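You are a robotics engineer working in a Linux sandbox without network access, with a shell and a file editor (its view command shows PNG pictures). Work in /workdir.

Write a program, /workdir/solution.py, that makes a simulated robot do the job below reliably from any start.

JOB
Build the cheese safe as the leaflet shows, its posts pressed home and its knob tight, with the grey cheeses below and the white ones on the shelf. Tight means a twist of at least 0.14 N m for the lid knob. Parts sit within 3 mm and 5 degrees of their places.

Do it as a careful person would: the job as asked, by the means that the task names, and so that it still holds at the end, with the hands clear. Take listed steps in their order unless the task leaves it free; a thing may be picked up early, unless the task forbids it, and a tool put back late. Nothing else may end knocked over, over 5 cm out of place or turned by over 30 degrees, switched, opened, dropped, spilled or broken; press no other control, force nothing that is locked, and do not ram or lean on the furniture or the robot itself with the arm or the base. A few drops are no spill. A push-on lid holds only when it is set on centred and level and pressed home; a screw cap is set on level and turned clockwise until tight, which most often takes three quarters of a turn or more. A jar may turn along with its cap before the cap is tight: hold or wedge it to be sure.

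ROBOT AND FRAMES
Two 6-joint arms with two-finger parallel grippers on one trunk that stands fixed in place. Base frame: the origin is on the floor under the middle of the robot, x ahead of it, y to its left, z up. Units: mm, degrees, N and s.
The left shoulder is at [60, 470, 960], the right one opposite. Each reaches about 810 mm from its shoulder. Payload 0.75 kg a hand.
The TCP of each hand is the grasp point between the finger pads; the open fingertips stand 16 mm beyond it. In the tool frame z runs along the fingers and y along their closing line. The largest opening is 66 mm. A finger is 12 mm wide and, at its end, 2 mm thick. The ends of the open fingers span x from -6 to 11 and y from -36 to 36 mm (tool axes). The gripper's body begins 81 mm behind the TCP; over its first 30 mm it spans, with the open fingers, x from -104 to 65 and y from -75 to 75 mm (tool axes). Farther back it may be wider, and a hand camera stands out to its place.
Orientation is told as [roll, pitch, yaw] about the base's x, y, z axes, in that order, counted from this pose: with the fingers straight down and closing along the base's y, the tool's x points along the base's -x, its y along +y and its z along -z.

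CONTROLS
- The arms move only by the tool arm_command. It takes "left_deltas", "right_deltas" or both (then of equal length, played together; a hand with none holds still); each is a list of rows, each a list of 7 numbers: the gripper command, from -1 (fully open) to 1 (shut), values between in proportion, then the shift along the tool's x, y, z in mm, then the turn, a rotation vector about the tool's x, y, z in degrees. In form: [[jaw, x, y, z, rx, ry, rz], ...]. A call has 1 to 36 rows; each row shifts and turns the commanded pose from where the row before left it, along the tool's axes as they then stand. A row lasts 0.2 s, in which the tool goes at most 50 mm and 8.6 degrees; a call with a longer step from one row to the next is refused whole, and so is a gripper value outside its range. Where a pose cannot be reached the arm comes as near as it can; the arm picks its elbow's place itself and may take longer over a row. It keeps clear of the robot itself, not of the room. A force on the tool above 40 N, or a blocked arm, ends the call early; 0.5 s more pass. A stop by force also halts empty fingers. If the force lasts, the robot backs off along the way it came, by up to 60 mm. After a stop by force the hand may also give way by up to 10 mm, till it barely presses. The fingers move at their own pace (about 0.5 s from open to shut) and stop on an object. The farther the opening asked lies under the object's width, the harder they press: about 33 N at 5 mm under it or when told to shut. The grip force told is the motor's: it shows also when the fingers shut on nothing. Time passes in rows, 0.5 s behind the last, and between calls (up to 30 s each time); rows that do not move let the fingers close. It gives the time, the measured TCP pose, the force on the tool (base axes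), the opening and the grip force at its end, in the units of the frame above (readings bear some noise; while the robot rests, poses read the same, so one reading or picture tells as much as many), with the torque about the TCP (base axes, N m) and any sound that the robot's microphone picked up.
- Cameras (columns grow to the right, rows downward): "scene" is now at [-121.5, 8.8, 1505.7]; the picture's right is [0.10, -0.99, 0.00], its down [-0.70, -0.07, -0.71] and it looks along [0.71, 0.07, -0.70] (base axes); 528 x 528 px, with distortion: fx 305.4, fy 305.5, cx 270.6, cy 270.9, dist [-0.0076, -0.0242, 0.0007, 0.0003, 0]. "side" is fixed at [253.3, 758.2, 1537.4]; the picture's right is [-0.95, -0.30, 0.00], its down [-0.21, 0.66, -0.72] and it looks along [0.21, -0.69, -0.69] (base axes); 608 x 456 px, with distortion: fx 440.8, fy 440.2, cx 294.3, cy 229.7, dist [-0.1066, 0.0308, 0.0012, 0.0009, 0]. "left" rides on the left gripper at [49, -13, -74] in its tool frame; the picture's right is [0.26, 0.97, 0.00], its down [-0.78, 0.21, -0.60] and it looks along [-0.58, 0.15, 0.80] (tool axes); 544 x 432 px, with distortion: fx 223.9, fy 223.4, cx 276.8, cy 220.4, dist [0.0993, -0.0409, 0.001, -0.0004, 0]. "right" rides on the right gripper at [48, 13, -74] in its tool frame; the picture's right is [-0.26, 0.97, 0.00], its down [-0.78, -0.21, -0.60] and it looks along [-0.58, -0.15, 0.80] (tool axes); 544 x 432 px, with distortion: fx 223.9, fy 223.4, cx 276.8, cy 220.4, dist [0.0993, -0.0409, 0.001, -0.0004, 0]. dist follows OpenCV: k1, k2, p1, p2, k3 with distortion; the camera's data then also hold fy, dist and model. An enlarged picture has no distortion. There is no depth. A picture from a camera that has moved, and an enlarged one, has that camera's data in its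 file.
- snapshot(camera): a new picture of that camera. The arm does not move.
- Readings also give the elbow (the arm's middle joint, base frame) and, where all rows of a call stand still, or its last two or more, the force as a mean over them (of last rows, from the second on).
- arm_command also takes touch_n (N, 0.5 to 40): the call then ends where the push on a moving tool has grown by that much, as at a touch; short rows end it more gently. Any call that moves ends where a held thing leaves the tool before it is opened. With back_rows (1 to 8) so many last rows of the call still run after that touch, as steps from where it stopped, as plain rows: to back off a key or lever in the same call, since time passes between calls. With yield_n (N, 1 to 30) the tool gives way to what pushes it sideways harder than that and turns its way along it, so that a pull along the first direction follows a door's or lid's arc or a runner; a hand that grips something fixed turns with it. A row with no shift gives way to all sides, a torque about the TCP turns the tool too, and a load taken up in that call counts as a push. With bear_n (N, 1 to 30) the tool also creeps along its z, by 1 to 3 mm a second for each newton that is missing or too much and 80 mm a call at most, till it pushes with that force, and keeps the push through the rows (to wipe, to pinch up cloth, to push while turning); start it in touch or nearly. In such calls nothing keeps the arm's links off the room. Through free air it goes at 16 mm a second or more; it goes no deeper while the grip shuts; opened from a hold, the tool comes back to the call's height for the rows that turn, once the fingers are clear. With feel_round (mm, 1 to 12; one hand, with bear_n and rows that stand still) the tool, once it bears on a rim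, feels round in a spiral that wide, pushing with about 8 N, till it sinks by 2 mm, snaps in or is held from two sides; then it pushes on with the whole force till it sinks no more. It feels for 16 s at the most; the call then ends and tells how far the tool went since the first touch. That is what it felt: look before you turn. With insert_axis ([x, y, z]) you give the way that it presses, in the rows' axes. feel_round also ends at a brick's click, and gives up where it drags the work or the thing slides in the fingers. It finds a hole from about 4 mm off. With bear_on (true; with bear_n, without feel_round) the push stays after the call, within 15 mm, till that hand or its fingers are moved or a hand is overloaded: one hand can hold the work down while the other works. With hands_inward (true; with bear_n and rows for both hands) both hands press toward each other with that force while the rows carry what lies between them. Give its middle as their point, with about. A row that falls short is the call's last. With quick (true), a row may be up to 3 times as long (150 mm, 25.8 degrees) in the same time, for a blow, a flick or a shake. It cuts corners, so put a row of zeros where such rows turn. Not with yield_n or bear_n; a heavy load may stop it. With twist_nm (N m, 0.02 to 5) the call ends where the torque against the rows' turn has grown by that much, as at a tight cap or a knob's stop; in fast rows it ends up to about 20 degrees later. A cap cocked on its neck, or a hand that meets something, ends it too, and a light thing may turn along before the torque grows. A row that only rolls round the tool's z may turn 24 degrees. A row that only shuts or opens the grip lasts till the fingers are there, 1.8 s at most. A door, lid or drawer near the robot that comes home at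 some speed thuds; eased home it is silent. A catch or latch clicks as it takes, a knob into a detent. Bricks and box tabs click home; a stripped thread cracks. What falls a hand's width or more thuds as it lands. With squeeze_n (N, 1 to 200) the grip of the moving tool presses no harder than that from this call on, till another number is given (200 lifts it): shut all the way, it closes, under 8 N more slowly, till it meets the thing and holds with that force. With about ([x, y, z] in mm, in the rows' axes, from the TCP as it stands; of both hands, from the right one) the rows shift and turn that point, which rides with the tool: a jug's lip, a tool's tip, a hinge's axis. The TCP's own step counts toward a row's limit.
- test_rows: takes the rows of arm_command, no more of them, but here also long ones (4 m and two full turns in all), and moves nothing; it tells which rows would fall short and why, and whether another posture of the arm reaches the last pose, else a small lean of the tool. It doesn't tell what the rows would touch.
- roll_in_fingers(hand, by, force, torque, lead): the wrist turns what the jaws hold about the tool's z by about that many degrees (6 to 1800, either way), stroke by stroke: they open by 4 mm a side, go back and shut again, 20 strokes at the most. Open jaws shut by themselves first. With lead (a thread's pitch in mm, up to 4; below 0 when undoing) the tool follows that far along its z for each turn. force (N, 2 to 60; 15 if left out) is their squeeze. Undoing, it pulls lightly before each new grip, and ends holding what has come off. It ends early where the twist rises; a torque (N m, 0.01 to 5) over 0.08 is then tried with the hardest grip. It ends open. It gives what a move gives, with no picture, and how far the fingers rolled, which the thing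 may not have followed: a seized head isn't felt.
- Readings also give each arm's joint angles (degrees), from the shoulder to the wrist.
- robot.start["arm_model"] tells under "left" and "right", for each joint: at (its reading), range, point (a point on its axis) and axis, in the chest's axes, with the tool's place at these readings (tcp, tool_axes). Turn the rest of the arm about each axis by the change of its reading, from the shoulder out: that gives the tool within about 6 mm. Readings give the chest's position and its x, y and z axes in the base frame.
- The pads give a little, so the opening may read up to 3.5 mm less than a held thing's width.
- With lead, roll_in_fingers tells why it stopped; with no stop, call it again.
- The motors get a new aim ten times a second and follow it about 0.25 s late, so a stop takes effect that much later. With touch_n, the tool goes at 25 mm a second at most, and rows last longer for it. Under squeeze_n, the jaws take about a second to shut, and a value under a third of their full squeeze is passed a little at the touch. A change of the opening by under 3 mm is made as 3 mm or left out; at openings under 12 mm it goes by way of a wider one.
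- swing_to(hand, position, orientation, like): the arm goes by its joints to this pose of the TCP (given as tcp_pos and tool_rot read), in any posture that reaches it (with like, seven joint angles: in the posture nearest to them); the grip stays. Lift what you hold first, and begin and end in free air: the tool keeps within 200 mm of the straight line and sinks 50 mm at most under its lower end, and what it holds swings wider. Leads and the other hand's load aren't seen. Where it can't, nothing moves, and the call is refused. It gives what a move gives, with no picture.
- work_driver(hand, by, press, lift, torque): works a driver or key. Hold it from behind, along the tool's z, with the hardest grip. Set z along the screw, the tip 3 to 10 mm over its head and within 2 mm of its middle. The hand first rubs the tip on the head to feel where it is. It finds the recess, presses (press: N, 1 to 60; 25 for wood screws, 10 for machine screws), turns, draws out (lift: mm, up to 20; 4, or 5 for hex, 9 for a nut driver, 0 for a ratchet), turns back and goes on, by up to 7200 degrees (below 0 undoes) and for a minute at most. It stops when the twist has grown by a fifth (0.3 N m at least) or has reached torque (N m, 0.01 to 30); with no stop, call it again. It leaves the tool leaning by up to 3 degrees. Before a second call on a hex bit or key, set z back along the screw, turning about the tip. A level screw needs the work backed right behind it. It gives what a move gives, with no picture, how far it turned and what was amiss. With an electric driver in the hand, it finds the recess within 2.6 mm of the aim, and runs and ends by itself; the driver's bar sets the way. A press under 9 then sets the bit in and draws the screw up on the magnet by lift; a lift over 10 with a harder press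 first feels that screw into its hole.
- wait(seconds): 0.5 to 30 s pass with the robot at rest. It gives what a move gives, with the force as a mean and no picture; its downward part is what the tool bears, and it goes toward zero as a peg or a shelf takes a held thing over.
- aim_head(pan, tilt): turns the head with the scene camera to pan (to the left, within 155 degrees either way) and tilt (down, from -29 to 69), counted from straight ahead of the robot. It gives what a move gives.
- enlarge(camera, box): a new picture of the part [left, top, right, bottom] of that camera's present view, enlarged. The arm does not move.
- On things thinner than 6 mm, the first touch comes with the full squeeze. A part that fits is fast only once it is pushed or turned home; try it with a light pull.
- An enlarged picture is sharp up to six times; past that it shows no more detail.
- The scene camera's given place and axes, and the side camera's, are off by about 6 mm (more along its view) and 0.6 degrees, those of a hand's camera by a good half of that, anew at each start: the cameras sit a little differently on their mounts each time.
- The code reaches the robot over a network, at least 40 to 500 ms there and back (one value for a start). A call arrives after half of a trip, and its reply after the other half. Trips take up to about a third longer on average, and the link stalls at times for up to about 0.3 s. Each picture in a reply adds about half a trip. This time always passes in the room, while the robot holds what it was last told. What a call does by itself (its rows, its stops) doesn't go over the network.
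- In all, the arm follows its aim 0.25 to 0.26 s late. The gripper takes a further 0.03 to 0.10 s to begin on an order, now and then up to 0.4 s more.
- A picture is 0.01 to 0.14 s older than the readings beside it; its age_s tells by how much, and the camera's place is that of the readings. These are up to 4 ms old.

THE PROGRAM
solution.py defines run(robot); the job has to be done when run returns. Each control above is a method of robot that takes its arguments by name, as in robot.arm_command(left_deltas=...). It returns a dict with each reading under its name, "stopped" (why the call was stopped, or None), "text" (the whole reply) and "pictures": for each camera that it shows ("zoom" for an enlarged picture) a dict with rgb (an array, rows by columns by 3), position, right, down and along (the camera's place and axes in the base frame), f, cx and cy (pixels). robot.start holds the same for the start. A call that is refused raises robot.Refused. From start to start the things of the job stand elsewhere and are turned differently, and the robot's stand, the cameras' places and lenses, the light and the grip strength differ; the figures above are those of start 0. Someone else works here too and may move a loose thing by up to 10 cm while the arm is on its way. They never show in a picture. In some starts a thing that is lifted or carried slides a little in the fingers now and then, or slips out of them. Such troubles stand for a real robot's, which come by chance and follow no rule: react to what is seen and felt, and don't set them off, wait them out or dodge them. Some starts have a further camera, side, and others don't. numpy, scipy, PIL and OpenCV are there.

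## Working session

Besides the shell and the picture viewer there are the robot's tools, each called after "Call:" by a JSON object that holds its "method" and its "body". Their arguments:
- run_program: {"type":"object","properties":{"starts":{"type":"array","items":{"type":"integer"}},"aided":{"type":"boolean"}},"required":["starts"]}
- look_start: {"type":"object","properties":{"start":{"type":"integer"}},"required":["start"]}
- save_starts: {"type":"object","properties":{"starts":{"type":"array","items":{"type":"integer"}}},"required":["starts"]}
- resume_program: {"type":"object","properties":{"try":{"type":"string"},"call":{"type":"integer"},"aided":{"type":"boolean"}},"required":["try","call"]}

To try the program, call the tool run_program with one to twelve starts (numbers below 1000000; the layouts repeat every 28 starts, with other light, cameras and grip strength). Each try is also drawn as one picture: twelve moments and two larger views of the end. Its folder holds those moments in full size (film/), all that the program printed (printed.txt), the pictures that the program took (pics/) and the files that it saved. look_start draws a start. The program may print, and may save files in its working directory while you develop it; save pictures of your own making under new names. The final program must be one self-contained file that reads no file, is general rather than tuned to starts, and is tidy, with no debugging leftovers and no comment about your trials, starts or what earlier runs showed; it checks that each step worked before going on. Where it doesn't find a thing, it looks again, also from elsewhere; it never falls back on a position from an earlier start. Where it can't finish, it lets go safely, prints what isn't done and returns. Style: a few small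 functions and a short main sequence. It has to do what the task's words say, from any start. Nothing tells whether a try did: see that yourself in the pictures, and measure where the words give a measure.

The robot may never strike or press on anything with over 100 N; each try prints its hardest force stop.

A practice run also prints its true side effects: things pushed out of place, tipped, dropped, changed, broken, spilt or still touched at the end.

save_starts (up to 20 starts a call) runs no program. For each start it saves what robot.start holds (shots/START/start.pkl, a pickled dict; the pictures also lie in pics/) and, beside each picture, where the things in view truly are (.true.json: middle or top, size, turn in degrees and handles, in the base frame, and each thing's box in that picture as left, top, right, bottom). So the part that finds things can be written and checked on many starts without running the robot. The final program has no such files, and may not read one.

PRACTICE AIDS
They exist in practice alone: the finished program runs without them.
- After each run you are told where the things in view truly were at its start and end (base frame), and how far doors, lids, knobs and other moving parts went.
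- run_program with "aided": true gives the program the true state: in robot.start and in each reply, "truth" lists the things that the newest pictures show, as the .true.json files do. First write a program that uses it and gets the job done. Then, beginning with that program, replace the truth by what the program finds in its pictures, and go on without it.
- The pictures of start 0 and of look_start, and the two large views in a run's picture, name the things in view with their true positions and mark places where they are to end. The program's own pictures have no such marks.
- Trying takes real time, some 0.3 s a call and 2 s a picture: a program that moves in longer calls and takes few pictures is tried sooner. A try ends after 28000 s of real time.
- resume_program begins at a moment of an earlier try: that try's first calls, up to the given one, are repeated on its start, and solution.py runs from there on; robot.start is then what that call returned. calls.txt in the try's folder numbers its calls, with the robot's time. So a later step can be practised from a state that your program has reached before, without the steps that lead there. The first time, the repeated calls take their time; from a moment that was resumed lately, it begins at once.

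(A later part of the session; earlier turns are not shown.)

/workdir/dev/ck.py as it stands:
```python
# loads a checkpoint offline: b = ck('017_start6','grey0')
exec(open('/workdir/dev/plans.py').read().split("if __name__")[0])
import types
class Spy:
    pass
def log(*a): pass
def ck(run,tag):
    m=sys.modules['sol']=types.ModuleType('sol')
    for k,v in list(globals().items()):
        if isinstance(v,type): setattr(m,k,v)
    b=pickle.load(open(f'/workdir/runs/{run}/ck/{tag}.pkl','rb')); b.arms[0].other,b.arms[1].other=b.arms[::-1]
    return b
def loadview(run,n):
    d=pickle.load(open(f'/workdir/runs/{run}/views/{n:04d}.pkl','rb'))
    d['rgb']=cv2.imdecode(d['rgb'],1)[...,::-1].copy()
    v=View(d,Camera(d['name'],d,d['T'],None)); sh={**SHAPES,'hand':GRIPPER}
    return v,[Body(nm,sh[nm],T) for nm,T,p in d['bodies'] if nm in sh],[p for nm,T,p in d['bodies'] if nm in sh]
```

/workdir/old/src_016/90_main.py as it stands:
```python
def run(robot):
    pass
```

```bash
cd /workdir; cat src/80_skills.py
```

```text
# ---------------------------------------------------------------- taking and leaving things

def grasp(bench, plan):
    arm, thing, kind = plan.arm, plan.thing, plan.kind
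    arm.jaw = kind.opening
    bench.travel(arm, thing.pose @ plan.pick @ plan.entry)
    bench.look(arm, [thing], loose=thing)
    plan.ease()
    arm.glide(thing.pose @ plan.pick @ between(plan.entry, np.eye(4), 2)[0])
    bench.look(arm, [thing], loose=thing)
    arm.settle(thing.pose @ plan.pick, within=1.3)
    bench.look(arm, [thing])
    arm.grip(0, squeeze_n=kind.guide or kind.squeeze)
    if not .9 * kind.width - 2.5 < arm.opening < kind.width + 6:
        bench.miss(thing)


def hoist(arm, rise):
    """Lifts the load straight up, and pulls harder where it sticks."""
    goal = lifted(arm.hand.pose, rise)
    for pull in (0, 4, 8, 12):
        arm.glide(goal, push=(0, 0, pull))
        if arm.hand.at[2] > goal[2, 3] - 6:
            return
    raise Trouble(f'the {arm.load.name} sticks')


def take(bench, plan):
    """Takes the thing out of its holder or its place. A panel is held lightly till then, so that it doesn't bind."""
    arm, thing, kind = plan.arm, plan.thing, plan.kind
    bench.park(arm.other)
    bench.shunned.append(plan.chosen)
    grasp(bench, plan)
    bench.shunned.pop()
    rise = max(kind.out, plan.rim + HOVER - plan.height() if plan.astray() < 15 else 0)
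    arm.load, arm.heard, bench.plan, plan.origin.local = thing, '', plan, thing.local
    bench.hand_over(thing, arm.hand, (1.2, 1.2, 1.2, 1.5, 1.5, 1.5), inverse(plan.grip))
    hoist(arm, rise)
    if kind.guide:
        arm.grip(0, squeeze_n=kind.squeeze)
    bench.look(arm, [thing], around(thing.shape, thing.pose))
    withdraw(bench, arm)


def line_up(bench, plan):
    """Brings the held thing just over the rim, unless it has slid in the fingers. A stretched arm holds its height badly."""
    arm, thing = plan.arm, plan.thing
    rise = plan.rim + np.interp(arm.chain.spare(plan.tool(plan.rim)), (15, 45), (9, 4))
    for attempt in range(7):
        if attempt:
            arm.settle(plan.tool(rise + 3 * (plan.astray() > 5)), thing.local[:3, 3], upright=.15)
        bench.look(arm, [bench.base] * (plan.final and len(bench.mounted) < 5) + [thing], plan.outline(plan.rim + 8))
        if plan.slid() or plan.height() < rise + 4 and plan.astray() < 1.4 + .15 * attempt:
            break


def sink(bench, plan, rise):
    """Lowers the held thing to that height; while it sticks, it circles under a light push. Tells whether it got there."""
    arm = plan.arm
    arm.inch(plan.tool(rise))
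    for radius in (0, 1, 1.8, 2.6, 3.5):
        if radius:
            circle = [plan.tool(plan.height(), aside) for aside in ring(radius, 0, count=12)[:, :2]]
            arm.follow(circle + [plan.tool(rise)], push=(0, 0, -2))
        bench.belief.doubt(bench.base, WOBBLE * 3)
        bench.look(arm, [plan.thing], plan.outline(rise))
        if lean_of(plan.thing.pose) > (3 if plan.rim > 20 and plan.final else 6):
            return False
        if plan.height() < max(rise, plan.slide) + (3.5 if plan.rim else 11):
            return True
    return False


def centre(bench, plan):
    """Centres a thing that its seat does not guide. It hangs just clear of the seat, so that nothing drags at it."""
    for within in (.8, .9, 1, 1.2, 1.4):
        if sits(plan.thing, plan.place, within):
            break
        plan.arm.settle(plan.tool(1.5), carry(plan.thing.local, plan.thing.shape.middle), within=.5, upright=.25)
        bench.look(plan.arm, [plan.thing], plan.outline(0))
    return plan.height() < 8


def lower(bench, plan):
    """Leads the held thing past the rim and down to its seat; tells whether it got there."""
    for rise in plan.rim - np.array([9, 22, 50, 90]):
        if rise > plan.slide + 4:
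            if not sink(bench, plan, rise):
                return False
            if plan.kind.guide and plan.height() < plan.rim - 12:
                plan.arm.grip(0, squeeze_n=plan.kind.guide)
    if plan.kind.loose and plan.final:
        return sink(bench, plan, 1.5) and centre(bench, plan)
    for _ in range(3):
        seated = sink(bench, plan, plan.slide - 1)
        if not seated or plan.astray() < 1.6 or plan.kind.guide:
            break
    return seated


def set_on_stud(bench, plan):
    """Sets the knob on the stud; while it stands on the stud's end, the robot feels round. Tells whether it is on."""
    arm = plan.arm
    for attempt in range(3):
        arm.inch(plan.tool(-1))
        if attempt:
            with suppress(Trouble):
                drive({arm: [arm.command] * 2}, bear_n=4, feel_round=5, insert_axis=(-arm.command[2, :3]).tolist())
            arm.rest()
        bench.belief.doubt(plan.place.parent, LID_PLAY)
        bench.belief.doubt(bench.base, WOBBLE * 4)
        bench.look(arm, [plan.thing], plan.outline(0))
        if plan.height() < 1.8 or lean_of(plan.thing.pose) > 6:
            return lean_of(plan.thing.pose) < 6
    return False


def put_in(bench, plan):
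    arm, tries = plan.arm, 2
    while tries > 0:
        if plan.slid():
            plan.adapt(bench)
        bench.travel(arm, plan.tool(plan.rim + HOVER))
        bench.watch(arm, plan.outline(plan.rim), plan.tool(plan.slide))
        line_up(bench, plan)
        if plan.slid():
            tries -= .5
        elif (set_on_stud if plan.final and plan.thing.name == 'knob' else lower)(bench, plan):
            return
        else:
            tries -= 1
            hoist(arm, plan.rim + HOVER - plan.height())
            arm.grip(0, squeeze_n=plan.kind.squeeze)
    raise Trouble(f'the {plan.thing.name} does not go in')


def press_home(plan):
    """Pushes the post down harder and harder till it snaps in; a fresh grip frees it where it binds."""
    arm = plan.arm
    for _ in range(3):
        with suppress(Trouble):
            for force in range(10, 41, 6):
                if 'snap' not in arm.heard:
                    arm.follow([plan.tool(-1)] * 3, push=(0, 0, -force))
        arm.follow([arm.hand.pose] * 2)
        if 'snap' in arm.heard:
            return
        arm.grip(plan.kind.release)
        arm.settle(plan.tool(1))
        arm.grip(0)
    raise Trouble('the post does not snap in')


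def leave(bench, plan):
    """Lets go, draws back and looks how the thing sits."""
    arm, thing = plan.arm, plan.thing
    arm.load = bench.plan = None
    bench.hand_over(thing, plan.place.parent, plan.kind.play, plan.place.local)
    arm.grip(plan.kind.release)
    arm.glide(arm.hand.pose @ plan.exit)
    bench.belief.doubt(bench.base, WOBBLE * 3)
    bench.look(arm, [thing], plan.outline(0))
    if thing.name == 'lid' and plan.final and sits(thing, plan.place, 5):
        bench.hand_over(thing, plan.place.parent, LID_SEAT, plan.place.local)
        bench.look(arm, [thing], plan.outline(0))


def sits(thing, place, within):
    off = thing.centre - place.centre
    return np.linalg.norm(off[:2]) < within and abs(off[2]) < 3.2 and lean_of(thing.pose) < 4


def mount(bench, place):
    """Brings a part to its place, by way of a resting place if need be, and sets it anew if it sits badly."""
    for within in KINDS[place.name].near + np.array([0, 0, .2, .5, .8]):
        spare = [thing for thing in bench.named(place.name) if thing not in bench.mounted.values()]
        begun = [thing for thing in spare if thing.parent is not bench.table]
        if not bench.plan and place.name != 'post' and begun and sits(begun[0], place, within):
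            bench.mounted[place] = begun[0]
        if place in bench.mounted:
            return
        if not bench.plan:
            take(bench, choose(bench, begun or spare, place))
        plan = bench.plan
        put_in(bench, plan)
        if place.name == 'post' and plan.final:
            press_home(plan)
            bench.mounted[place] = plan.thing
        leave(bench, plan)
    raise Trouble(f'the {place.name} does not sit well')


def free_run(bench, arm, step, going):
    """How far the load goes up or down, step by step and within reach, while its gap to the other things is such."""
    room, skin, rise = bench.room(arm.load), carry(arm.load.pose, np.vstack(list(arm.load.shape.skins()))), 0
    while going(room.gap(skin + (0, 0, rise))) and arm.chain.spare(lifted(arm.hand.pose, rise + step)) > 3:
        rise += step
    return rise


def withdraw(bench, arm):
    """Lifts a held thing clear of the others, or draws the open hand back from them."""
    room, tool = bench.room(), arm.hand.pose
    if arm.load:
        hoist(arm, free_run(bench, arm, 4, lambda gap: gap < 12))
    elif room.clearance(arm.chain, arm.joints, arm.opening) < 30:
        arm.grip(min(max(arm.jaw, arm.opening + 10), WIDEST))
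        free = station_cost(arm, room, tool, arm.jaw, 0)[1]
        arm.glide(backed(tool, 50) if free is None else free)


def clear_away(bench):
    """Takes the empty hands out of the way, the upper one first."""
    for arm in sorted(bench.arms, key=lambda arm: -arm.hand.at[2]):
        if not arm.load:
            with suppress(Trouble):
                withdraw(bench, arm)
                bench.park(arm)


def recover(bench):
    """Frees the hands, finds again what has moved or slipped, and puts back what can't be brought to its place."""
    plan = bench.plan
    if plan:
        plan.troubles += 1
        plan.arm.grip(0, squeeze_n=plan.kind.squeeze)
        if plan.arm.opening < .55 * plan.kind.width:
            give_up(bench, plan)
        elif plan.troubles > 4:
            set_down(bench, plan)
    clear_away(bench)
    if bench.plan:
        withdraw(bench, plan.arm)
    for thing, hints in list(bench.lost.items()):
        bench.park(*bench.arms)
        relocate(bench, thing, hints)
        del bench.lost[thing]
    if bench.plan and plan.troubles > 1:
        put_back(bench, plan)


def give_up(bench, plan):
    """The thing is no longer in the hand. It has to be found again, most likely where it came from or was bound for."""
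    thing, arm = plan.thing, plan.arm
    thing.put(thing.pose, bench.table)
    arm.load = bench.plan = None
    bound_for = [lifted(plan.place.pose, rise) for rise in np.arange(0, plan.rim + 1, 14)]
    bench.lost[thing] = [thing.pose, plan.origin.pose] + bound_for


def put_back(bench, plan):
    bench.shunned.append(plan.chosen)
    plan.turn_back()
    put_in(bench, plan)
    leave(bench, plan)


def set_down(bench, plan):
    """Lowers the held thing onto whatever is under it, and lets go."""
    arm = plan.arm
    with suppress(Trouble):
        arm.inch(lifted(arm.hand.pose, free_run(bench, arm, -2, lambda gap: gap > 2)))
    give_up(bench, plan)
    arm.grip(plan.kind.release)


def persist(bench, step, *details, tries=10):
    """Does a step; when something goes wrong, sets things right and takes it up again."""
    bench.shunned = []
    for attempt in range(tries):
        try:
            if attempt:
                recover(bench)
            return step(bench, *details)
        except Trouble:
            if attempt == tries - 1:
                raise


def handy_pose(bench, home):
    """The pose near its home, clear of the other things, at which the base has the long panels' places best in reach."""
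    base, stand = bench.base, Room(bench.named('stand'))
    room = Room([thing for thing in bench.things if base not in thing.line() and thing.name != 'stand'])
    tools = [spin(turn) @ grip_at((0, 0, POST_HIGH + HOVER + RAIL), 90, 60, 180, 7) for turn in (180, 0)]

    def worth(T):
        spare = max(min(arm.chain.spare(T @ pose((x, 0, 0)) @ tool) for arm, tool, x in zip(bench.arms, tools, sides))
                    for sides in ((POST_X, -POST_X), (-POST_X, POST_X)))
        return min(spare, 22) - np.sqrt(apart(T, base.pose))

    def clear(T):
        feet, body = CORNERS - (0, 0, BASE_HIGH), next(base.shape.skins())
        return stand.gap(carry(T, feet)) > FOOT + 3 and room.gap(carry(T, body)) > 14

    shifts = [shift for radius in (30, 35, 39, 43) for shift in ring(radius, base.at[2] - home[2, 3]) if shift[0] < 0]
    poses = [pose(shift) @ home @ spin(turn) for shift, turn in product(shifts, range(-16, 17, 2))]
    return next(T for T in sorted(poses + [base.pose], key=worth, reverse=True) if apart(T, base.pose) < 1 or clear(T))


def drag(bench, goal):
    """Both hands, on the near posts, lead the base to that pose; the head then looks where it has got."""
    base, before = bench.base, [arm.hand.pose for arm in bench.arms]
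    moves = [T @ inverse(base.pose) for T in between(base.pose, goal, 10)]
    drive({arm: arm.commands([move @ T for move in moves], 2.5 * unit((moves[-1] @ T - T)[:3, 3]))
           for arm, T in zip(bench.arms, before)})
    old, new = (np.array([complex(*T[:2, 3]) for T in hands]) for hands in (before, [arm.hand.pose for arm in bench.arms]))
    turn = np.angle(np.diff(new) / np.diff(old))[0]
    shift = new.mean() - old.mean() * np.exp(1j * turn)
    base.put(spin(np.degrees(turn), (shift.real, shift.imag, 0)) @ base.pose, bench.table)
    bench.belief.doubt(base, STANDING * 2)
    bench.match([bench.view(carry(base.pose, base.shape.bounds * 1.3))], [base] + bench.named('post'))


def draw_near(bench, home):
    """Draws the base nearer and turns it a little, so that its far side comes within reach."""
    base, goal = bench.base, handy_pose(bench, home)
    posts = sorted(sorted(bench.named('post'), key=lambda post: post.at[0])[:2], key=lambda post: -post.at[1])
    plans = [Plan(bench, post, Body('post', post.shape, goal @ post.local), POST_FOOT, [arm])
             for arm, post in zip(bench.arms, posts)]
    if apart(base.pose, goal) < 10 or not all(plan.arm for plan in plans):
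        return
    bench.park(*[arm for arm in bench.arms if arm is bench.watcher])
    for plan in plans:
        grasp(bench, plan)
    for _ in range(3):
        if apart(base.pose, goal) > 5:
            drag(bench, goal)
    for plan in plans:
        plan.arm.grip(POST_FOOT.opening)
    for plan in plans:
        plan.arm.glide(plan.arm.hand.pose @ plan.exit)
        bench.belief.doubt(base, WOBBLE * 3)
        bench.look(plan.arm)


def knob_grip(at, heading, tilt):
    return grip_at(at + (0, 0, 25), heading, tilt, 0)


def longest_stroke(bench, knob):
    """The arm, its tilt, and its first and last heading for the longest clockwise stroke about the knob."""
    room, best = bench.room(knob), (0,)
    for arm, tilt in product(bench.arms, (44, 50, 56)):
        first = 150
        for heading in range(150, -151, -5):
            q, cost = strain(arm.chain, knob_grip(knob.at, heading, tilt))
            if cost > .4 or room.clearance(arm.chain, q, WIDEST) < 10:
                first = heading - 5
            elif first - heading > best[0]:
                best = first - heading, arm, tilt, (first + heading) / 2
    if best[0] < 30:
        raise Trouble('the knob is out of reach')
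    span, arm, tilt, middle = best
    return arm, tilt, middle + min(span, 100) / 2, middle - min(span, 100) / 2


def is_tight(twists):
    """The readings are noisy and hold some 0.05 N m of the joints' friction, so the last ones must lie well over the mark."""
    return any(np.mean(twists[-count:]) > TIGHT + margin for count, margin in ((3, .11), (8, .06)))


def look_at_lid(bench, arm):
    """Finds the knob and the lid anew; returns the lid's way back to the middle of its play, or none if that is misread."""
    (knob,), (seat,) = bench.named('knob'), [place for place in bench.mounted if place.name == 'lid']
    lid = bench.mounted[seat]
    seated = min((seat.local @ spin(turn) for turn in KINDS['lid'].turns), key=lambda T: apart(T, lid.local))
    bench.hand_over(lid, seat.parent, LID_SEAT, seated)
    bench.belief.doubt(knob, (0, 0, .2, 0, 0, 0))
    bench.belief.doubt(bench.base, WOBBLE * 4)
    bench.look(arm, [knob, lid], carry(lid.pose, lid.shape.bounds * (1, 1, 6) - (0, 0, 100)))
    aside = (seat.at - lid.at) * (1, 1, 0)
    return aside * (np.linalg.norm(aside) < LID_ROOM)


def pinch_knob(arm, tool):
    if arm.settle(tool, within=1.2) > 3:
        raise Trouble('the hand misses the knob')
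    arm.grip(0, squeeze_n=KINDS['knob'].squeeze)


def centre_lid(bench, arm, heading, tilt):
    """The lid has some play: where the turning has left it aside, it is led back by its knob."""
    knob, = bench.named('knob')
    for _ in range(3):
        aside = look_at_lid(bench, arm)
        if np.linalg.norm(aside) < 1.6:
            break
        pinch_knob(arm, knob_grip(knob.at, heading, tilt))
        arm.inch(knob_grip(knob.at + aside, heading, tilt), push=2 * unit(aside))
        arm.grip(KINDS['knob'].opening)
    arm.glide(backed(arm.hand.pose, 50))


def turn_knob(arm, middle, tilt, first, last, twists):
    """One stroke, whose middle gives way to where the knob holds the hand, so that the safe is not dragged.

    Returns the hand's way and its last heading.
    """
    heading, stroke = first, [arm.hand.pose]
    while heading > last and not is_tight(twists):
        step, give = (10, .65) if max(twists[-3:]) < .11 else (2.5, .35)
        heading = max(heading - step, last)
        goal = knob_grip(middle, heading, tilt)
        arm.glide(goal, push=(0, 0, -2))
        middle = middle + give * (arm.hand.at - goal[:3, 3]) * (1, 1, 0)
        stroke.append(arm.hand.pose)
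        twists.append(arm.twist)
    return stroke, heading


def tighten(bench):
    """Turns the knob stroke by stroke till it is tight."""
    (knob,), twists = bench.named('knob'), [0]
    arm, tilt, first, last = longest_stroke(bench, knob)
    bench.park(arm.other)
    arm.jaw = KINDS['knob'].opening
    bench.travel(arm, backed(knob_grip(knob.at, first, tilt), 40))
    for _ in range(int(2000 / (first - last))):
        look_at_lid(bench, arm)
        pinch_knob(arm, knob_grip(knob.at, first, tilt))
        stroke, heading = turn_knob(arm, knob.at, tilt, first, last, twists)
        arm.grip(KINDS['knob'].opening)
        if is_tight(twists):
            return centre_lid(bench, arm, heading, tilt)
        arm.follow(stroke[::-1])
    raise Trouble('the knob does not get tight')
```

```bash
cd /workdir; cat src/70_kinds.py src/90_main.py
```

```text
# ---------------------------------------------------------------- how each part is handled

HOVER, RAIL, THREAD, TIGHT = 14, HIGH - 9, 3, .14
LID_SEAT, LID_PLAY, LID_ROOM = (1.3, 1.3, .4, .15, .15, 1), (1, 1, 0, 0, 0, .6), 3.3
SHELF_BIAS = .6  # seen from the near side, the shelf seems that much farther away than it is
SKEWS = [sign * np.array([0, lean, yaw]) for lean, yaw in ((0, 0), (0, 3), (0, 5), (2, 6), (4, 6), (7, 6.5))
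         for sign in (1, -1)][1:]


class Kind:
    """How a part is handled. Grips are (tool pose on the part, cost); turns are its symmetries.

    It comes free of its holder after a lift by out, and meets the rim of its place at the height rim. Where the
    reach demands it, it may be taken with skewed jaws, or be left to slide the last of the way down its grooves.
    A loose part is not centred by its seat. A part that does not end so near its place is set anew.
    """

    def __init__(self, grips, turns, width, opening, out, rim, play,
                 squeeze=200, guide=0, skews=SKEWS[:1], slides=(0,), loose=False, near=2):
        self.grips, self.turns, self.loose, self.near = sorted(grips, key=lambda grip: grip[1]), turns, loose, near
        self.width, self.opening, self.out, self.rim, self.squeeze = width, opening, out, rim, squeeze
        self.play, self.guide, self.skews, self.slides, self.release = np.array(play), guide, skews, slides, width + 10


def leaning(points, headings, tilts, rolls=(180, 0), depth=4):
    """Grips from these points, headings and tilts; those with the camera on top see more and are preferred."""
    return [(grip_at(point, heading, tilt, roll, depth), cost + (roll == 0))
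            for (point, cost), heading, tilt, roll in product(points, headings, tilts, rolls)]


def rail_grips(places, headings):
    """Grips on a panel's top rail. Held far off its middle, a panel swings in the fingers."""
    points = [((0, y, RAIL), (y / 25) ** 2) for y in places]
    return leaning(points, headings, (0, 20, 30, 40, 50, 55, 60, 65, 70, 80), depth=7)


def shelf_grips(headings, cost):
    """Grips on the shelf's handle. With the jaws across its length, the shelf tips in them where an end catches."""
    return leaning([((0, 0, 32), cost)], headings, range(20, 71, 10), depth=6)


QUARTERS, ANY_TURN, IN_GROOVES = range(0, 360, 90), range(0, 360, 10), (.5, .7, 4, .5, .3, .3)
POST_FOOT = Kind(leaning([((0, 0, z), z / 30) for z in (25, 45, 65)], QUARTERS, range(30, 81, 10)),
                 [0], 24, 44, 0, 0, STANDING)
ROUND = Kind(leaning([((0, 0, 19), 0)], [0], range(12, 70, 8), depth=3)
             + leaning([((0, 0, 18), 2)], [0], range(12, 70, 8), depth=7),
             ANY_TURN, 49, 64, 40, 0, STANDING * 2, squeeze=4.5, loose=True, near=1.6)
KINDS = {
    'post': Kind(leaning([((0, 0, z), z / 200) for z in (60, 85, 110)], [0], range(30, 81, 10), [180]),
                 QUARTERS, 24, 44, 28, TENON, (.2, .2, 1, .2, .2, .5)),
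    'grey cheese': ROUND, 'white cheese': ROUND,
    'end panel': Kind(rail_grips(range(-40, 41, 20), (90, -90)), [0], 6, 24, 32, POST_HIGH, IN_GROOVES,
                      guide=10, slides=(0, 10, 20)),
    'long panel': Kind(rail_grips(range(-75, 76, 15), [90]), (0, 180), 6, 30, 32, POST_HIGH, IN_GROOVES,
                       guide=10, skews=SKEWS, slides=(0, 10, 20, 30)),
    'shelf': Kind(shelf_grips(range(50, 131, 10), 0) + shelf_grips(range(-40, 41, 10), 6),
                  (0, 180), 18, 36, 25, POST_HIGH - LEDGE_HIGH, (1.5, 1.5, 2, 1, 1, 1), loose=True, near=2.2),
    'lid': Kind(leaning([((0, 0, 24), 0)], range(0, 180, 10), range(20, 61, 8), depth=11),
                (0, 180), 8, 26, 25, LID_UNDER, (2, 2, 2, 1, 1, 1)),
    'knob': Kind(leaning([((0, 0, 25), 0)], [0], range(20, 61, 8)),
                 ANY_TURN, 34, 52, 30, STUD - THREAD, (1, 1, 2, 1, 1, 0), squeeze=22)}


class Plan:
    """Which arm takes a thing by which grip, and which of the equal poses of its place it goes to."""

    def __init__(self, bench, thing, place, kind=None, arms=None, most=np.inf):
        kind = self.kind = kind or KINDS[thing.name]
        self.thing, self.origin = thing, Body(thing.name, thing.shape, thing.local, thing.parent)
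        self.cost, self.arm, self.final, self.rim, self.troubles = most, None, True, kind.rim, 0
        rooms = bench.room(thing, extra=[place]), bench.room()
        for (grip, cost), arm in product(kind.grips, arms or bench.arms):
            cost += 5 * sum(grip is other for other in bench.shunned)
            more, last, end, way_out = self.ending(arm, rooms[0], place, grip, kind.slides, self.cost - cost)
            starts = [(pose(grip[:3, 3], skew) @ pose(turn=grip[:3, :3]), kind.out, skew @ skew / 25) for skew in kind.skews]
            rest, first, start, way_in = self.station(arm, rooms[1], thing, starts, kind.opening, self.cost - cost - more)
            if cost + more + rest < self.cost:
                self.cost, self.arm, self.chosen, self.entry, self.exit = cost + more + rest, arm, grip, way_in, way_out
                self.grip, self.pick, self.slide = spin(first) @ grip, spin(first) @ start, end[2, 3] - grip[2, 3]
                self.held, self.picks = self.grip, [spin(first) @ pick for pick, *_ in starts]
                self.place = Body(place.name, place.shape, place.local @ spin(last - first), place.parent)

    def station(self, arm, room, body, choices, opening, most):
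        """The cheapest of these tool poses on the body, in any of its turns, and the free way to it."""
        best = np.inf, None, None, None
        for (grip, rise, extra), turn in product(choices, self.kind.turns if most > 0 else ()):
            tool = body.pose @ spin(turn) @ grip
            cost, free = station_cost(arm, room, tool, opening, rise, min(best[0], most) - extra)
            if cost + extra < best[0]:
                best = cost + extra, turn, grip, inverse(tool) @ free
        return best

    def ending(self, arm, room, place, grip, slides, most):
        ends = [(lifted(grip, slide), self.rim + HOVER - slide, slide / 8) for slide in slides]
        return self.station(arm, room, place, ends, self.kind.release, most)

    def ease(self):
        """Skewed jaws make a panel bind in its rack: they are skewed no more than the hand's true place demands."""
        high, slack = lifted(self.thing.pose, self.kind.out), inverse(self.arm.hand.local)
        self.pick = max(self.picks, key=lambda pick: min(self.arm.chain.spare(high @ pick @ slack), 6))

    def slid(self):
        return apart(self.held, inverse(self.thing.local)) > 13

    def adapt(self, bench):
        """Chooses anew how the thing goes to its place, as it now lies in the fingers.

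        A panel that no longer gets there goes into the opposite grooves, if they are free, to be gripped afresh.
        """
        grip, place, grooved = inverse(self.thing.local), self.place, self.kind.guide > 0 and self.final
        free = grooved and all(thing.name != place.name for thing in bench.mounted.values())
        for local in [place.local] + [spin(180) @ place.local] * free:
            spot = Body(place.name, place.shape, local, place.parent)
            room, slides = bench.room(self.thing, [spot]), range(0, 61, 10) if grooved else [0]
            _, turn, end, way_out = self.ending(self.arm, room, spot, grip, slides, 80)
            if end is not None:
                self.held, self.exit, self.slide, place.local = grip, way_out, end[2, 3] - grip[2, 3], local @ spin(turn)
                return
        raise Trouble(f'the {place.name} has slid too far in the fingers')

    def turn_back(self):
        """From now on the thing is bound for where it came from."""
        self.place, self.held, self.exit = self.origin, self.grip, self.entry
        self.final, self.rim, self.slide = False, self.kind.out - 12 if self.kind.rim else 0, 0

    def tool(self, rise=0, aside=(0, 0)):
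        """The tool pose that holds the thing so far over its place."""
        return pose((*aside, rise)) @ self.place.pose @ inverse(self.thing.local)

    def height(self):
        return self.thing.at[2] - self.place.at[2]

    def astray(self):
        """How far the thing's corners lie aside from the line over its place."""
        corners = self.thing.shape.bounds * ((0, 0, 1) if self.kind.turns is ANY_TURN else 1)
        return np.linalg.norm((carry(self.thing.pose, corners) - carry(self.place.pose, corners))[:, :2], axis=1).max()

    def outline(self, rise):
        return around(self.thing.shape, lifted(self.place.pose, rise))


def around(shape, T):
    """Points around a thing at that pose."""
    return carry(T, shape.bounds + 20 * np.sign(shape.bounds - shape.middle))


def choose(bench, things, place):
    """The best plan for one of these things; where the way by a resting place is better, the plan to go there."""
    best = min((Plan(bench, thing, place, most=60) for thing in things), key=lambda plan: plan.cost)
    cost = best.cost - 4
    for thing, spot in product(things, resting_places(bench, place) if cost > 4 else ()):
        first, home = Plan(bench, thing, spot, most=cost), (thing.local, thing.parent)
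        thing.local, thing.parent = spot.local, spot.parent
        second = Plan(bench, thing, place, most=cost - first.cost)
        thing.local, thing.parent = home
        if first.arm and second.arm and thing.parent is not spot.parent:
            best, cost, first.final, first.rim = first, first.cost + second.cost, False, 0
    if best.arm is None:
        bench.miss(things[0], 'is out of reach')
    return best


def resting_places(bench, place):
    """Where one hand can leave a thing for the other."""
    if place.name == 'lid':
        return [Body('lid', place.shape, pose((-22, y, POST_HIGH)), bench.base) for y in (-35, 35)]
    if place.name in ('grey cheese', 'white cheese', 'knob'):
        spots = [Body(place.name, place.shape, pose((-4, y, TENON)), *bench.named('stand')) for y in (0, -60, 60)]
        return [spot for spot in spots if Room([bench.base]).gap(spot.centre[None]) > 31]
    return []


# ---------------------------------------------------------------- the job

def get_ready(bench):
    """Takes the hands out of the head's view, finds the kit, and learns where the hands truly are."""
    below = Room([Body('table', SHAPES['table'], pose((0, 0, min(arm.hand.at[2] for arm in bench.arms) - 70)))])
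    for arm in bench.arms:
        arm.rest()
        arm.follow(route(arm, below, PARK, least=-1))
    survey(bench)
    for arm in bench.arms:
        bench.calibrate(arm)


def on_shelf(shelf, y):
    """A cheese's place on the shelf: halfway between its disc and where the disc of a well centred shelf would be."""
    ideal = carry(inverse(shelf.local), (SHELF_BIAS, y, LEDGE_HIGH))[:2]
    return pose((*(ideal + (np.sign(ideal[0]) * DISC_Y, 0)) / 2, SHELF_THICK))


def steps(bench):
    """The leaflet's steps in their order: what is done, by which function, and with what."""
    def part(name, local, parent):
        return name, mount, Body(name, SHAPES[name], local, parent)

    yield 'finding the kit', get_ready
    base, home, (shelf,), (lid,) = bench.base, bench.base.pose, bench.named('shelf'), bench.named('lid')
    yield from (part('post', pose(corner), base) for corner in CORNERS)
    yield 'drawing the base near', draw_near, home
    yield from (part('grey cheese', pose((0, y, 0)), base) for y in (-DISC_Y, DISC_Y))
    yield from (part('end panel', spin(90 * side, (0, POST_Y * side, 0)), base) for side in (1, -1))
    yield part('shelf', spin(90, (SHELF_BIAS, 0, LEDGE_HIGH)), base)
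    yield from (part('white cheese', on_shelf(shelf, y), shelf) for y in (-DISC_Y, DISC_Y))
    yield 'drawing the base near', draw_near, home
    yield from (part('long panel', pose((x, 0, 0)), base) for x in (POST_X, -POST_X))
    yield part('lid', pose((0, 0, POST_HIGH - LID_UNDER)), base)
    yield part('knob', pose((0, 0, LID_TOP + THREAD)), lid)
    yield 'tightening the knob', tighten


def clear_hands(bench):
    """Puts back or sets down what is still held, and takes both hands away."""
    for let_go in (put_back, set_down):
        if bench.plan:
            with suppress(Trouble):
                let_go(bench, bench.plan)
    clear_away(bench)


def run(robot):
    bench = Bench(robot)
    for what, step, *details in steps(bench):
        try:
            persist(bench, step, *details)
        except Trouble as trouble:
            print(f'Not done: {what} and all that follows ({trouble}).')
            break
    clear_hands(bench)
```

```bash
cd /workdir; cat dev/sim.py | head -120; cat dev/debug.py | head -220
```

```text
# kinematic dry run of the whole job: python3 dev/sim.py layouts...
exec(open('/workdir/dev/ck.py').read())
import traceback
STAT={}
def note(k,v): STAT[k]=min(STAT.get(k,1e9),v)
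def drive(commands,**how):
    for arm,goals in commands.items():
        room=B.room(arm.load,arm.other.parts)
        for T in goals:
            note('spare',arm.chain.spare(T)); arm.stand_at(T); arm.command=T
            note('lim',min((arm.q-LIMITS[:,0]).min(),(LIMITS[:,1]-arm.q).min()))
            if TRAVEL[0]:
                note('hand',room.clearance(arm.chain,arm.q,max(arm.jaw,arm.opening)))
                if arm.load: note('load',min(room.gap(carry(arm.load.pose,p)) for p in arm.load.shape.skins()))
        arm.heard+='snap'
        if arm.jaw>0: arm.opening=arm.jaw
        elif not arm.load: arm.opening=WIDTH[0]
        arm.twist=.3 if STAT.get('n',0)>30 else 0; STAT['n']=STAT.get('n',0)+1
TRAVEL=[0];WIDTH=[0]
Arm.lag=lambda s,q,w:0*q
Arm.swing=lambda s,*a,**k:None
Bench.look=lambda *a,**k:None
Bench.match=lambda s,v,seen,*a,**k:seen
Bench.view=lambda *a,**k:None
_t=Bench.travel
def travel(s,*a):
    TRAVEL[0]=1
    try: _t(s,*a)
    finally: TRAVEL[0]=0
Bench.travel=travel
_g=grasp
def grasp(b,p):
    WIDTH[0]=p.kind.width-1; OUT.append('%s%s%s/%.0f'%(p.arm.name[0],'' if p.final else '>',('g%.0f'%p.grip[1,3] if 'panel' in p.thing.name else ''),p.cost)); PL.append(p); _g(b,p)
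def trouble_init(s,*a):
    Exception.__init__(s,*a); OUT.append('!'+a[0][-14:]+'@'+'<'.join(f.name for f in traceback.extract_stack()[-3:-6:-1]))
Trouble.__init__=trouble_init
_hp=handy_pose
def handy_pose(b,h):
    T=_hp(b,h); OUT.append('[%.0f,%.0f,%.0f]'%(*(T-h)[:2,3],yaw_of(T))); return T
def relocate(b,t,h): OUT.append("reloc")
_w=Bench.watch
def watch(s,arm,*a):
    _w(s,arm,*a)
    if s.watcher is None: OUT.append('nowatch')
Bench.watch=watch
def dry(st,first=1,last=99,jig=0):
    global B,OUT,PL
    B=fake(st); OUT=[];PL=[]; t=time.time(); r=np.random.default_rng(st)
    off=pose(r.normal(size=3)*jig*(1,1,.5))
    B.table.local=off@B.table.local
    for a in B.arms: a.command=a.hand.pose; a.twist=0
    for k,(what,step,*d) in enumerate(steps(B)):
        if k==0 or k>last: continue
        if k<first:
            if step is mount:
                th=[x for x in B.named(d[0].name) if x not in B.mounted.values()][0]; th.local,th.parent=d[0].local,d[0].parent; B.mounted[d[0]]=th; th.local=d[0].local
            else: B.base.put(handy_pose(B,d[0]),B.table)
            continue
        STAT.clear(); OUT.append('| %d'%k)
        try: persist(B,step,*d,tries=3)
        except Trouble: OUT.append('GAVEUP'); break
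        OUT+=['%s=%.0f'%(n,STAT[n]) for n,lim in (('spare',10),('lim',4),('hand',5),('load',5)) if STAT.get(n,99)<lim]
    print(st,"y0",round(B.base.at[1]),off[:3,3].round(),' '.join(OUT),'%.0fs'%(time.time()-t),flush=True)
if __name__=='__main__':
    first,last,jig=map(int,sys.argv[1].split(','))
    for st in sys.argv[2:]: dry(int(st),first,last,jig)

# ================================================================ dev only
import pickle, time, os, warnings, traceback
warnings.filterwarnings('ignore')
np.set_printoptions(precision=2, suppress=True, linewidth=220)
LOG = []
NAMES = {'cheese safe base':'base','corner post':'post','end panel':'end panel','long panel':'long panel','slatted shelf':'shelf','grey goat cheese':'grey cheese','white goat cheese':'white cheese','cheese safe lid':'lid','lid knob':'knob'}
class Spy:
    Refused = None
    def __init__(s, robot):
        s.r, s.start, s.n, s.truth, s.last, s.Refused, s.pics = robot, robot.start, 0, robot.start.get('truth'), robot.start, robot.Refused, 0
    def __getattr__(s, k):
        if k.startswith('__') or k == 'r': raise AttributeError(k)
        def call(**a):
            s.n += 1
            r = getattr(s.r, k)(**a)
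            if r.get('truth'): s.truth = r['truth']
            if 'clock' in r: s.last = r
            if k == 'enlarge': s.pics += 1
            extra = [l for l in r['text'].split('\n') if k != 'enlarge' and not l.startswith(('clock', 'left_', 'right_', 'chest', 'head pan', 'truth', 'left joints', 'right joints', 'taken'))]
            if extra or r.get('stopped'): log('TEXT', k, r.get('stopped'), [e[:200] for e in extra], repr(r.get('heard')))
            return r
        return call
    def __getstate__(s): return dict(n=s.n, truth=s.truth, last={k: v for k, v in s.last.items() if k != 'pictures'}, pics=s.pics)
SPY = None
def log(*a):
    with open('log.txt', 'a') as f: print('%4d %6.1f' % (SPY.n, SPY.last['clock']) if SPY else '', *a, file=f)
def overlay(fit, view):
    s = 2
    im = cv2.resize(view.rgb[..., ::-1].copy(), None, fx=s, fy=s, interpolation=cv2.INTER_CUBIC) if getattr(view, 'im', None) is None else view.im
    for m, h in fit.met.items():
        if m.view is view:
            for p, ok in zip(view.project(carry(m.body.pose, m.own))[0], h):
                cv2.circle(im, tuple(int(x) for x in np.clip((p + .5) * s - .5, -999, 9999) * 16), 20, (255, 0, 0) if ok else (0, 0, 255), -1, cv2.LINE_AA, 4)
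    view.im = im
    os.makedirs('ov', exist_ok=True)
    cv2.imwrite('ov/%04d.jpg' % view.n, im, [1, 80])
_view = View.__init__
def view_init(s, *a): _view(s, *a); s.n = SPY.n if SPY else 0
View.__init__ = view_init
_polish = Fit.polish
def polish(s, *a, **k):
    _polish(s, *a, **k)
    if len(s.free) == 1 and s.free[0].parent is None and s.free[0].shape: return s
    per = ' '.join('%s:%d/%.2f' % (b.name[:5], *s.count(b)) for b in s.seen if s.count(b)[0])
    sh = s.shift.reshape(-1, 6)
    big = ' '.join('%s(%.1f,%.1f)' % (b.name[:5], np.linalg.norm(x[:3]), np.linalg.norm(x[3:])) for b, x in zip(s.free, sh) if np.abs(x * (1, 1, 1, 2, 2, 2)).max() > .5)
    log('  fit', [v.name[0] + '%d' % v.f for v in s.views], per, '|', big, '| chi %.0f' % (s.shift @ np.linalg.solve(s.prior, s.shift) if len(sh) else 0))
    for v in s.views: overlay(s, v)
    return s
Fit.polish = polish
def force(s): return np.array(SPY.last[s.name + '_ft_force'])
def logged(name):
    fn = getattr(Arm, name)
    def wrapper(s, goal, *a, **k):
        fn(s, goal, *a, **k)
        h, T = s.hand.pose, goal[-1] if name == 'follow' else goal
        log('  move' if name == 'follow' else '  inch', s.name[0], len(goal) if name == 'follow' else 0, 'at', h[:3, 3].round(1), 'err', h[:3, 3] - T[:3, 3], step_of(h @ inverse(T))[3:], 'F', force(s), 'op', s.opening, *[np.round(x, 1) for x in (*a, *k.values()) if np.any(x)])
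    setattr(Arm, name, wrapper)
logged('follow'); logged('inch')
_swing = Arm.swing
def swing(s, command):
    out = _swing(s, command)
    if out is None: log('REFUSED swing')
    return out
Arm.swing = swing
_settle = Arm.settle
def settle(s, *a, **k):
    n = SPY.n; out = _settle(s, *a, **k); log('  settled %.2f' % out, SPY.n - n, 'trim', s.trim[1:, :3].round(2).tolist()); return out
Arm.settle = settle
def true_pose(t):
    c, n = t['centre'], NAMES.get(t['name']); z0, z1 = t['foot_top_z']
    return n, {'base': spin(t['yaw'] + 90, (*c[:2], z1)), 'post': spin(t['yaw'], (*c[:2], z1 - 130)), 'end panel': pose((c[0] + 6.7, c[1], z0), (0, -1.9, 0)), 'long panel': spin(t['yaw'] + 90, (*c[:2], z0)),
            'shelf': spin(t['yaw'], (*c[:2], z0)), 'lid': spin(t['yaw'] + 90, (*c[:2], z0))}.get(n, spin(0, (*c[:2], z0)))
def report(bench, tag=''):
    log('STATE', tag, 'offs', *[a.offsets for a in bench.arms], 'cam', *[step_of(inverse(a.mount) @ a.camera.local) for a in bench.arms], 'eye', step_of(bench.eye.local), 'table', bench.table.at[2].round(1))
def register():
    import sys, types
    m = sys.modules['sol'] = types.ModuleType('sol')
    for k, v in list(globals().items()):
        if isinstance(v, type) and v.__module__ in (__name__, 'sol', 'builtins') and k[0].isupper(): v.__module__ = 'sol'; setattr(m, k, v)
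def save(bench, tag):
    os.makedirs('ck', exist_ok=True); pickle.dump(bench, open('ck/%s.pkl' % tag, 'wb')); log('CHECKPOINT', tag, 'call', SPY.n)
def begin(robot, ck=None):
    global SPY
    SPY = Spy(robot); register()
    if ck is None: return Bench(SPY)
    bench = pickle.load(open(ck, 'rb'))
    SPY.n = bench.robot.__dict__['n']; bench.robot = SPY
    for a in bench.arms: a.robot = SPY
    for a in bench.arms: a.read(robot.start if 'left_joint angles' in robot.start else SPY.wait(seconds=.5))
    for t in bench.things: t.shape = SHAPES[t.name]
    bench.lost = dict(bench.lost)
    if isinstance(bench.mounted, list): bench.mounted, bench.misses = dict(enumerate(bench.mounted)), []
    bench.arms[0].other, bench.arms[1].other = bench.arms[::-1]
    return bench
_match = Bench.match
def match(s, views, seen, *a):
    out = _match(s, views, seen, *a)
    os.makedirs('views', exist_ok=True)
    for v in views:
        bodies = s.things + [p for a in s.arms for p in (a.hand, *a.fingers)]
        pickle.dump(dict(name=v.name, rgb=cv2.imencode('.jpg', v.rgb[..., ::-1], [1, 97])[1], f=v.f, cx=v.axis[0], cy=v.axis[1], T=v.pose, bodies=[(b.name, b.pose, b.parent.name) for b in bodies], truth=SPY.truth), open('views/%04d.pkl' % v.n, 'wb'))
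    return out
Bench.match = match
def truth(*names): log('TRUTH', [(NAMES[t['name']], *t['centre'], t['tilt'], t['yaw']) for t in SPY.truth or [] if NAMES.get(t['name']) in names])
def traced(name, after=None):
    fn = globals()[name]
    def wrapper(*a, **k):
        log('>', name); t = time.time()
        out = fn(*a, **k)
        if after: after(out, *a)
        return out
    globals()[name] = wrapper
def rel(plan): return step_of(inverse(plan.place.pose) @ plan.thing.pose)
def told(p, *a):
    T, U = p.thing.pose @ p.pick, p.place.pose @ p.grip
    log('PLAN', p.thing.name, p.arm.name, 'final' if p.final else 'RELAY', 'cost %.1f' % p.cost, 'grip', p.grip[:3, 3], 'tilt %.0f' % (180 - lean_of(T)), 'roll', 180 * int(T[2, 0] > 0), 'head', *['%.0f' % np.degrees(np.arctan2(X[1, 2], X[0, 2])) for X in (T, U)], 'spare', *['%.0f' % p.arm.chain.spare(X) for X in (T, U)], 'slide %.0f' % p.slide)
traced('choose', told)
for _n in ('line_up', 'sink', 'set_on_stud', 'centre'): traced(_n, lambda out, *a: (log('REL', out, a[2:], rel(a[1])), near_truth(a[1])))
def near_truth(plan):
    c = carry(plan.thing.pose, plan.thing.shape.bounds.mean(0)); ts = [t for t in SPY.truth or [] if NAMES.get(t['name']) == plan.thing.name]; tb = [t for t in SPY.truth or [] if NAMES.get(t['name']) == 'base']
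    if ts and tb:
        t = min(ts, key=lambda t: np.linalg.norm(t['centre'] - c)); B = plan.place.line()[-2].pose
        log('   TRUE in base', carry(inverse(true_pose(tb[0])[1]), t['centre']).round(1), 'tilt', t['tilt'], 'yaw', wrap(t['yaw'] - tb[0]['yaw'], 90), '| believed', carry(inverse(B), c).round(1), '| base', tb[0]['centre'], tb[0]['yaw'], B[:3, 3].round(1))
traced('leave', lambda out, bench, plan: (log('LEFT', plan.thing.name, rel(plan), 'sits', sits(plan.thing, plan.place, 2)), near_truth(plan)))
for _n in ('grasp', 'press_home', 'put_in', 'withdraw', 'put_back', 'centre_lid'): traced(_n)
traced('look_at_lid', lambda out, bench, arm: log('LID', step_of(inverse(bench.base.pose) @ bench.named('lid')[0].pose), [(t['centre'], t['yaw']) for t in SPY.truth or [] if NAMES.get(t['name']) in ('base', 'lid')]))
traced('find', lambda T, bench, view, name, *a: log('FOUND', name, None if T is None else (T[:3, 3].round(), round(yaw_of(T)), round(lean_of(T))), [t['centre'] for t in SPY.truth or [] if NAMES.get(t['name']) == name]))
_panorama = Bench.panorama
def panorama(bench):
    v = _panorama(bench); os.makedirs('pano', exist_ok=True)
    if SPY.truth: SPY.snapshot(camera='scene')
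    pickle.dump(dict(name='scene', rgb=cv2.imencode('.png', v.rgb[..., ::-1])[1], f=v.f, cx=v.axis[0], cy=v.axis[1], T=v.pose, truth=SPY.truth, bodies=[(b.name, b.pose, b.parent.name) for b in bench.things]), open('pano/%04d.pkl' % v.n, 'wb'))
    return v
Bench.panorama = panorama
def trouble_init(s, *a):
    Exception.__init__(s, *a); log('TROUBLE', *a, '@', '<'.join(f.name for f in traceback.extract_stack()[-2:-9:-1] if f.name not in ('wrapper', 'follow', 'run', 'persist', '<module>'))); TROUBLES.append(1)
TROUBLES = []
Trouble.__init__ = trouble_init
_tight = is_tight
def is_tight(twists):
    if len(twists) != is_tight.n: is_tight.n = len(twists); log('TWIST', twists[-1])
    return _tight(twists)
is_tight.n = 0
```

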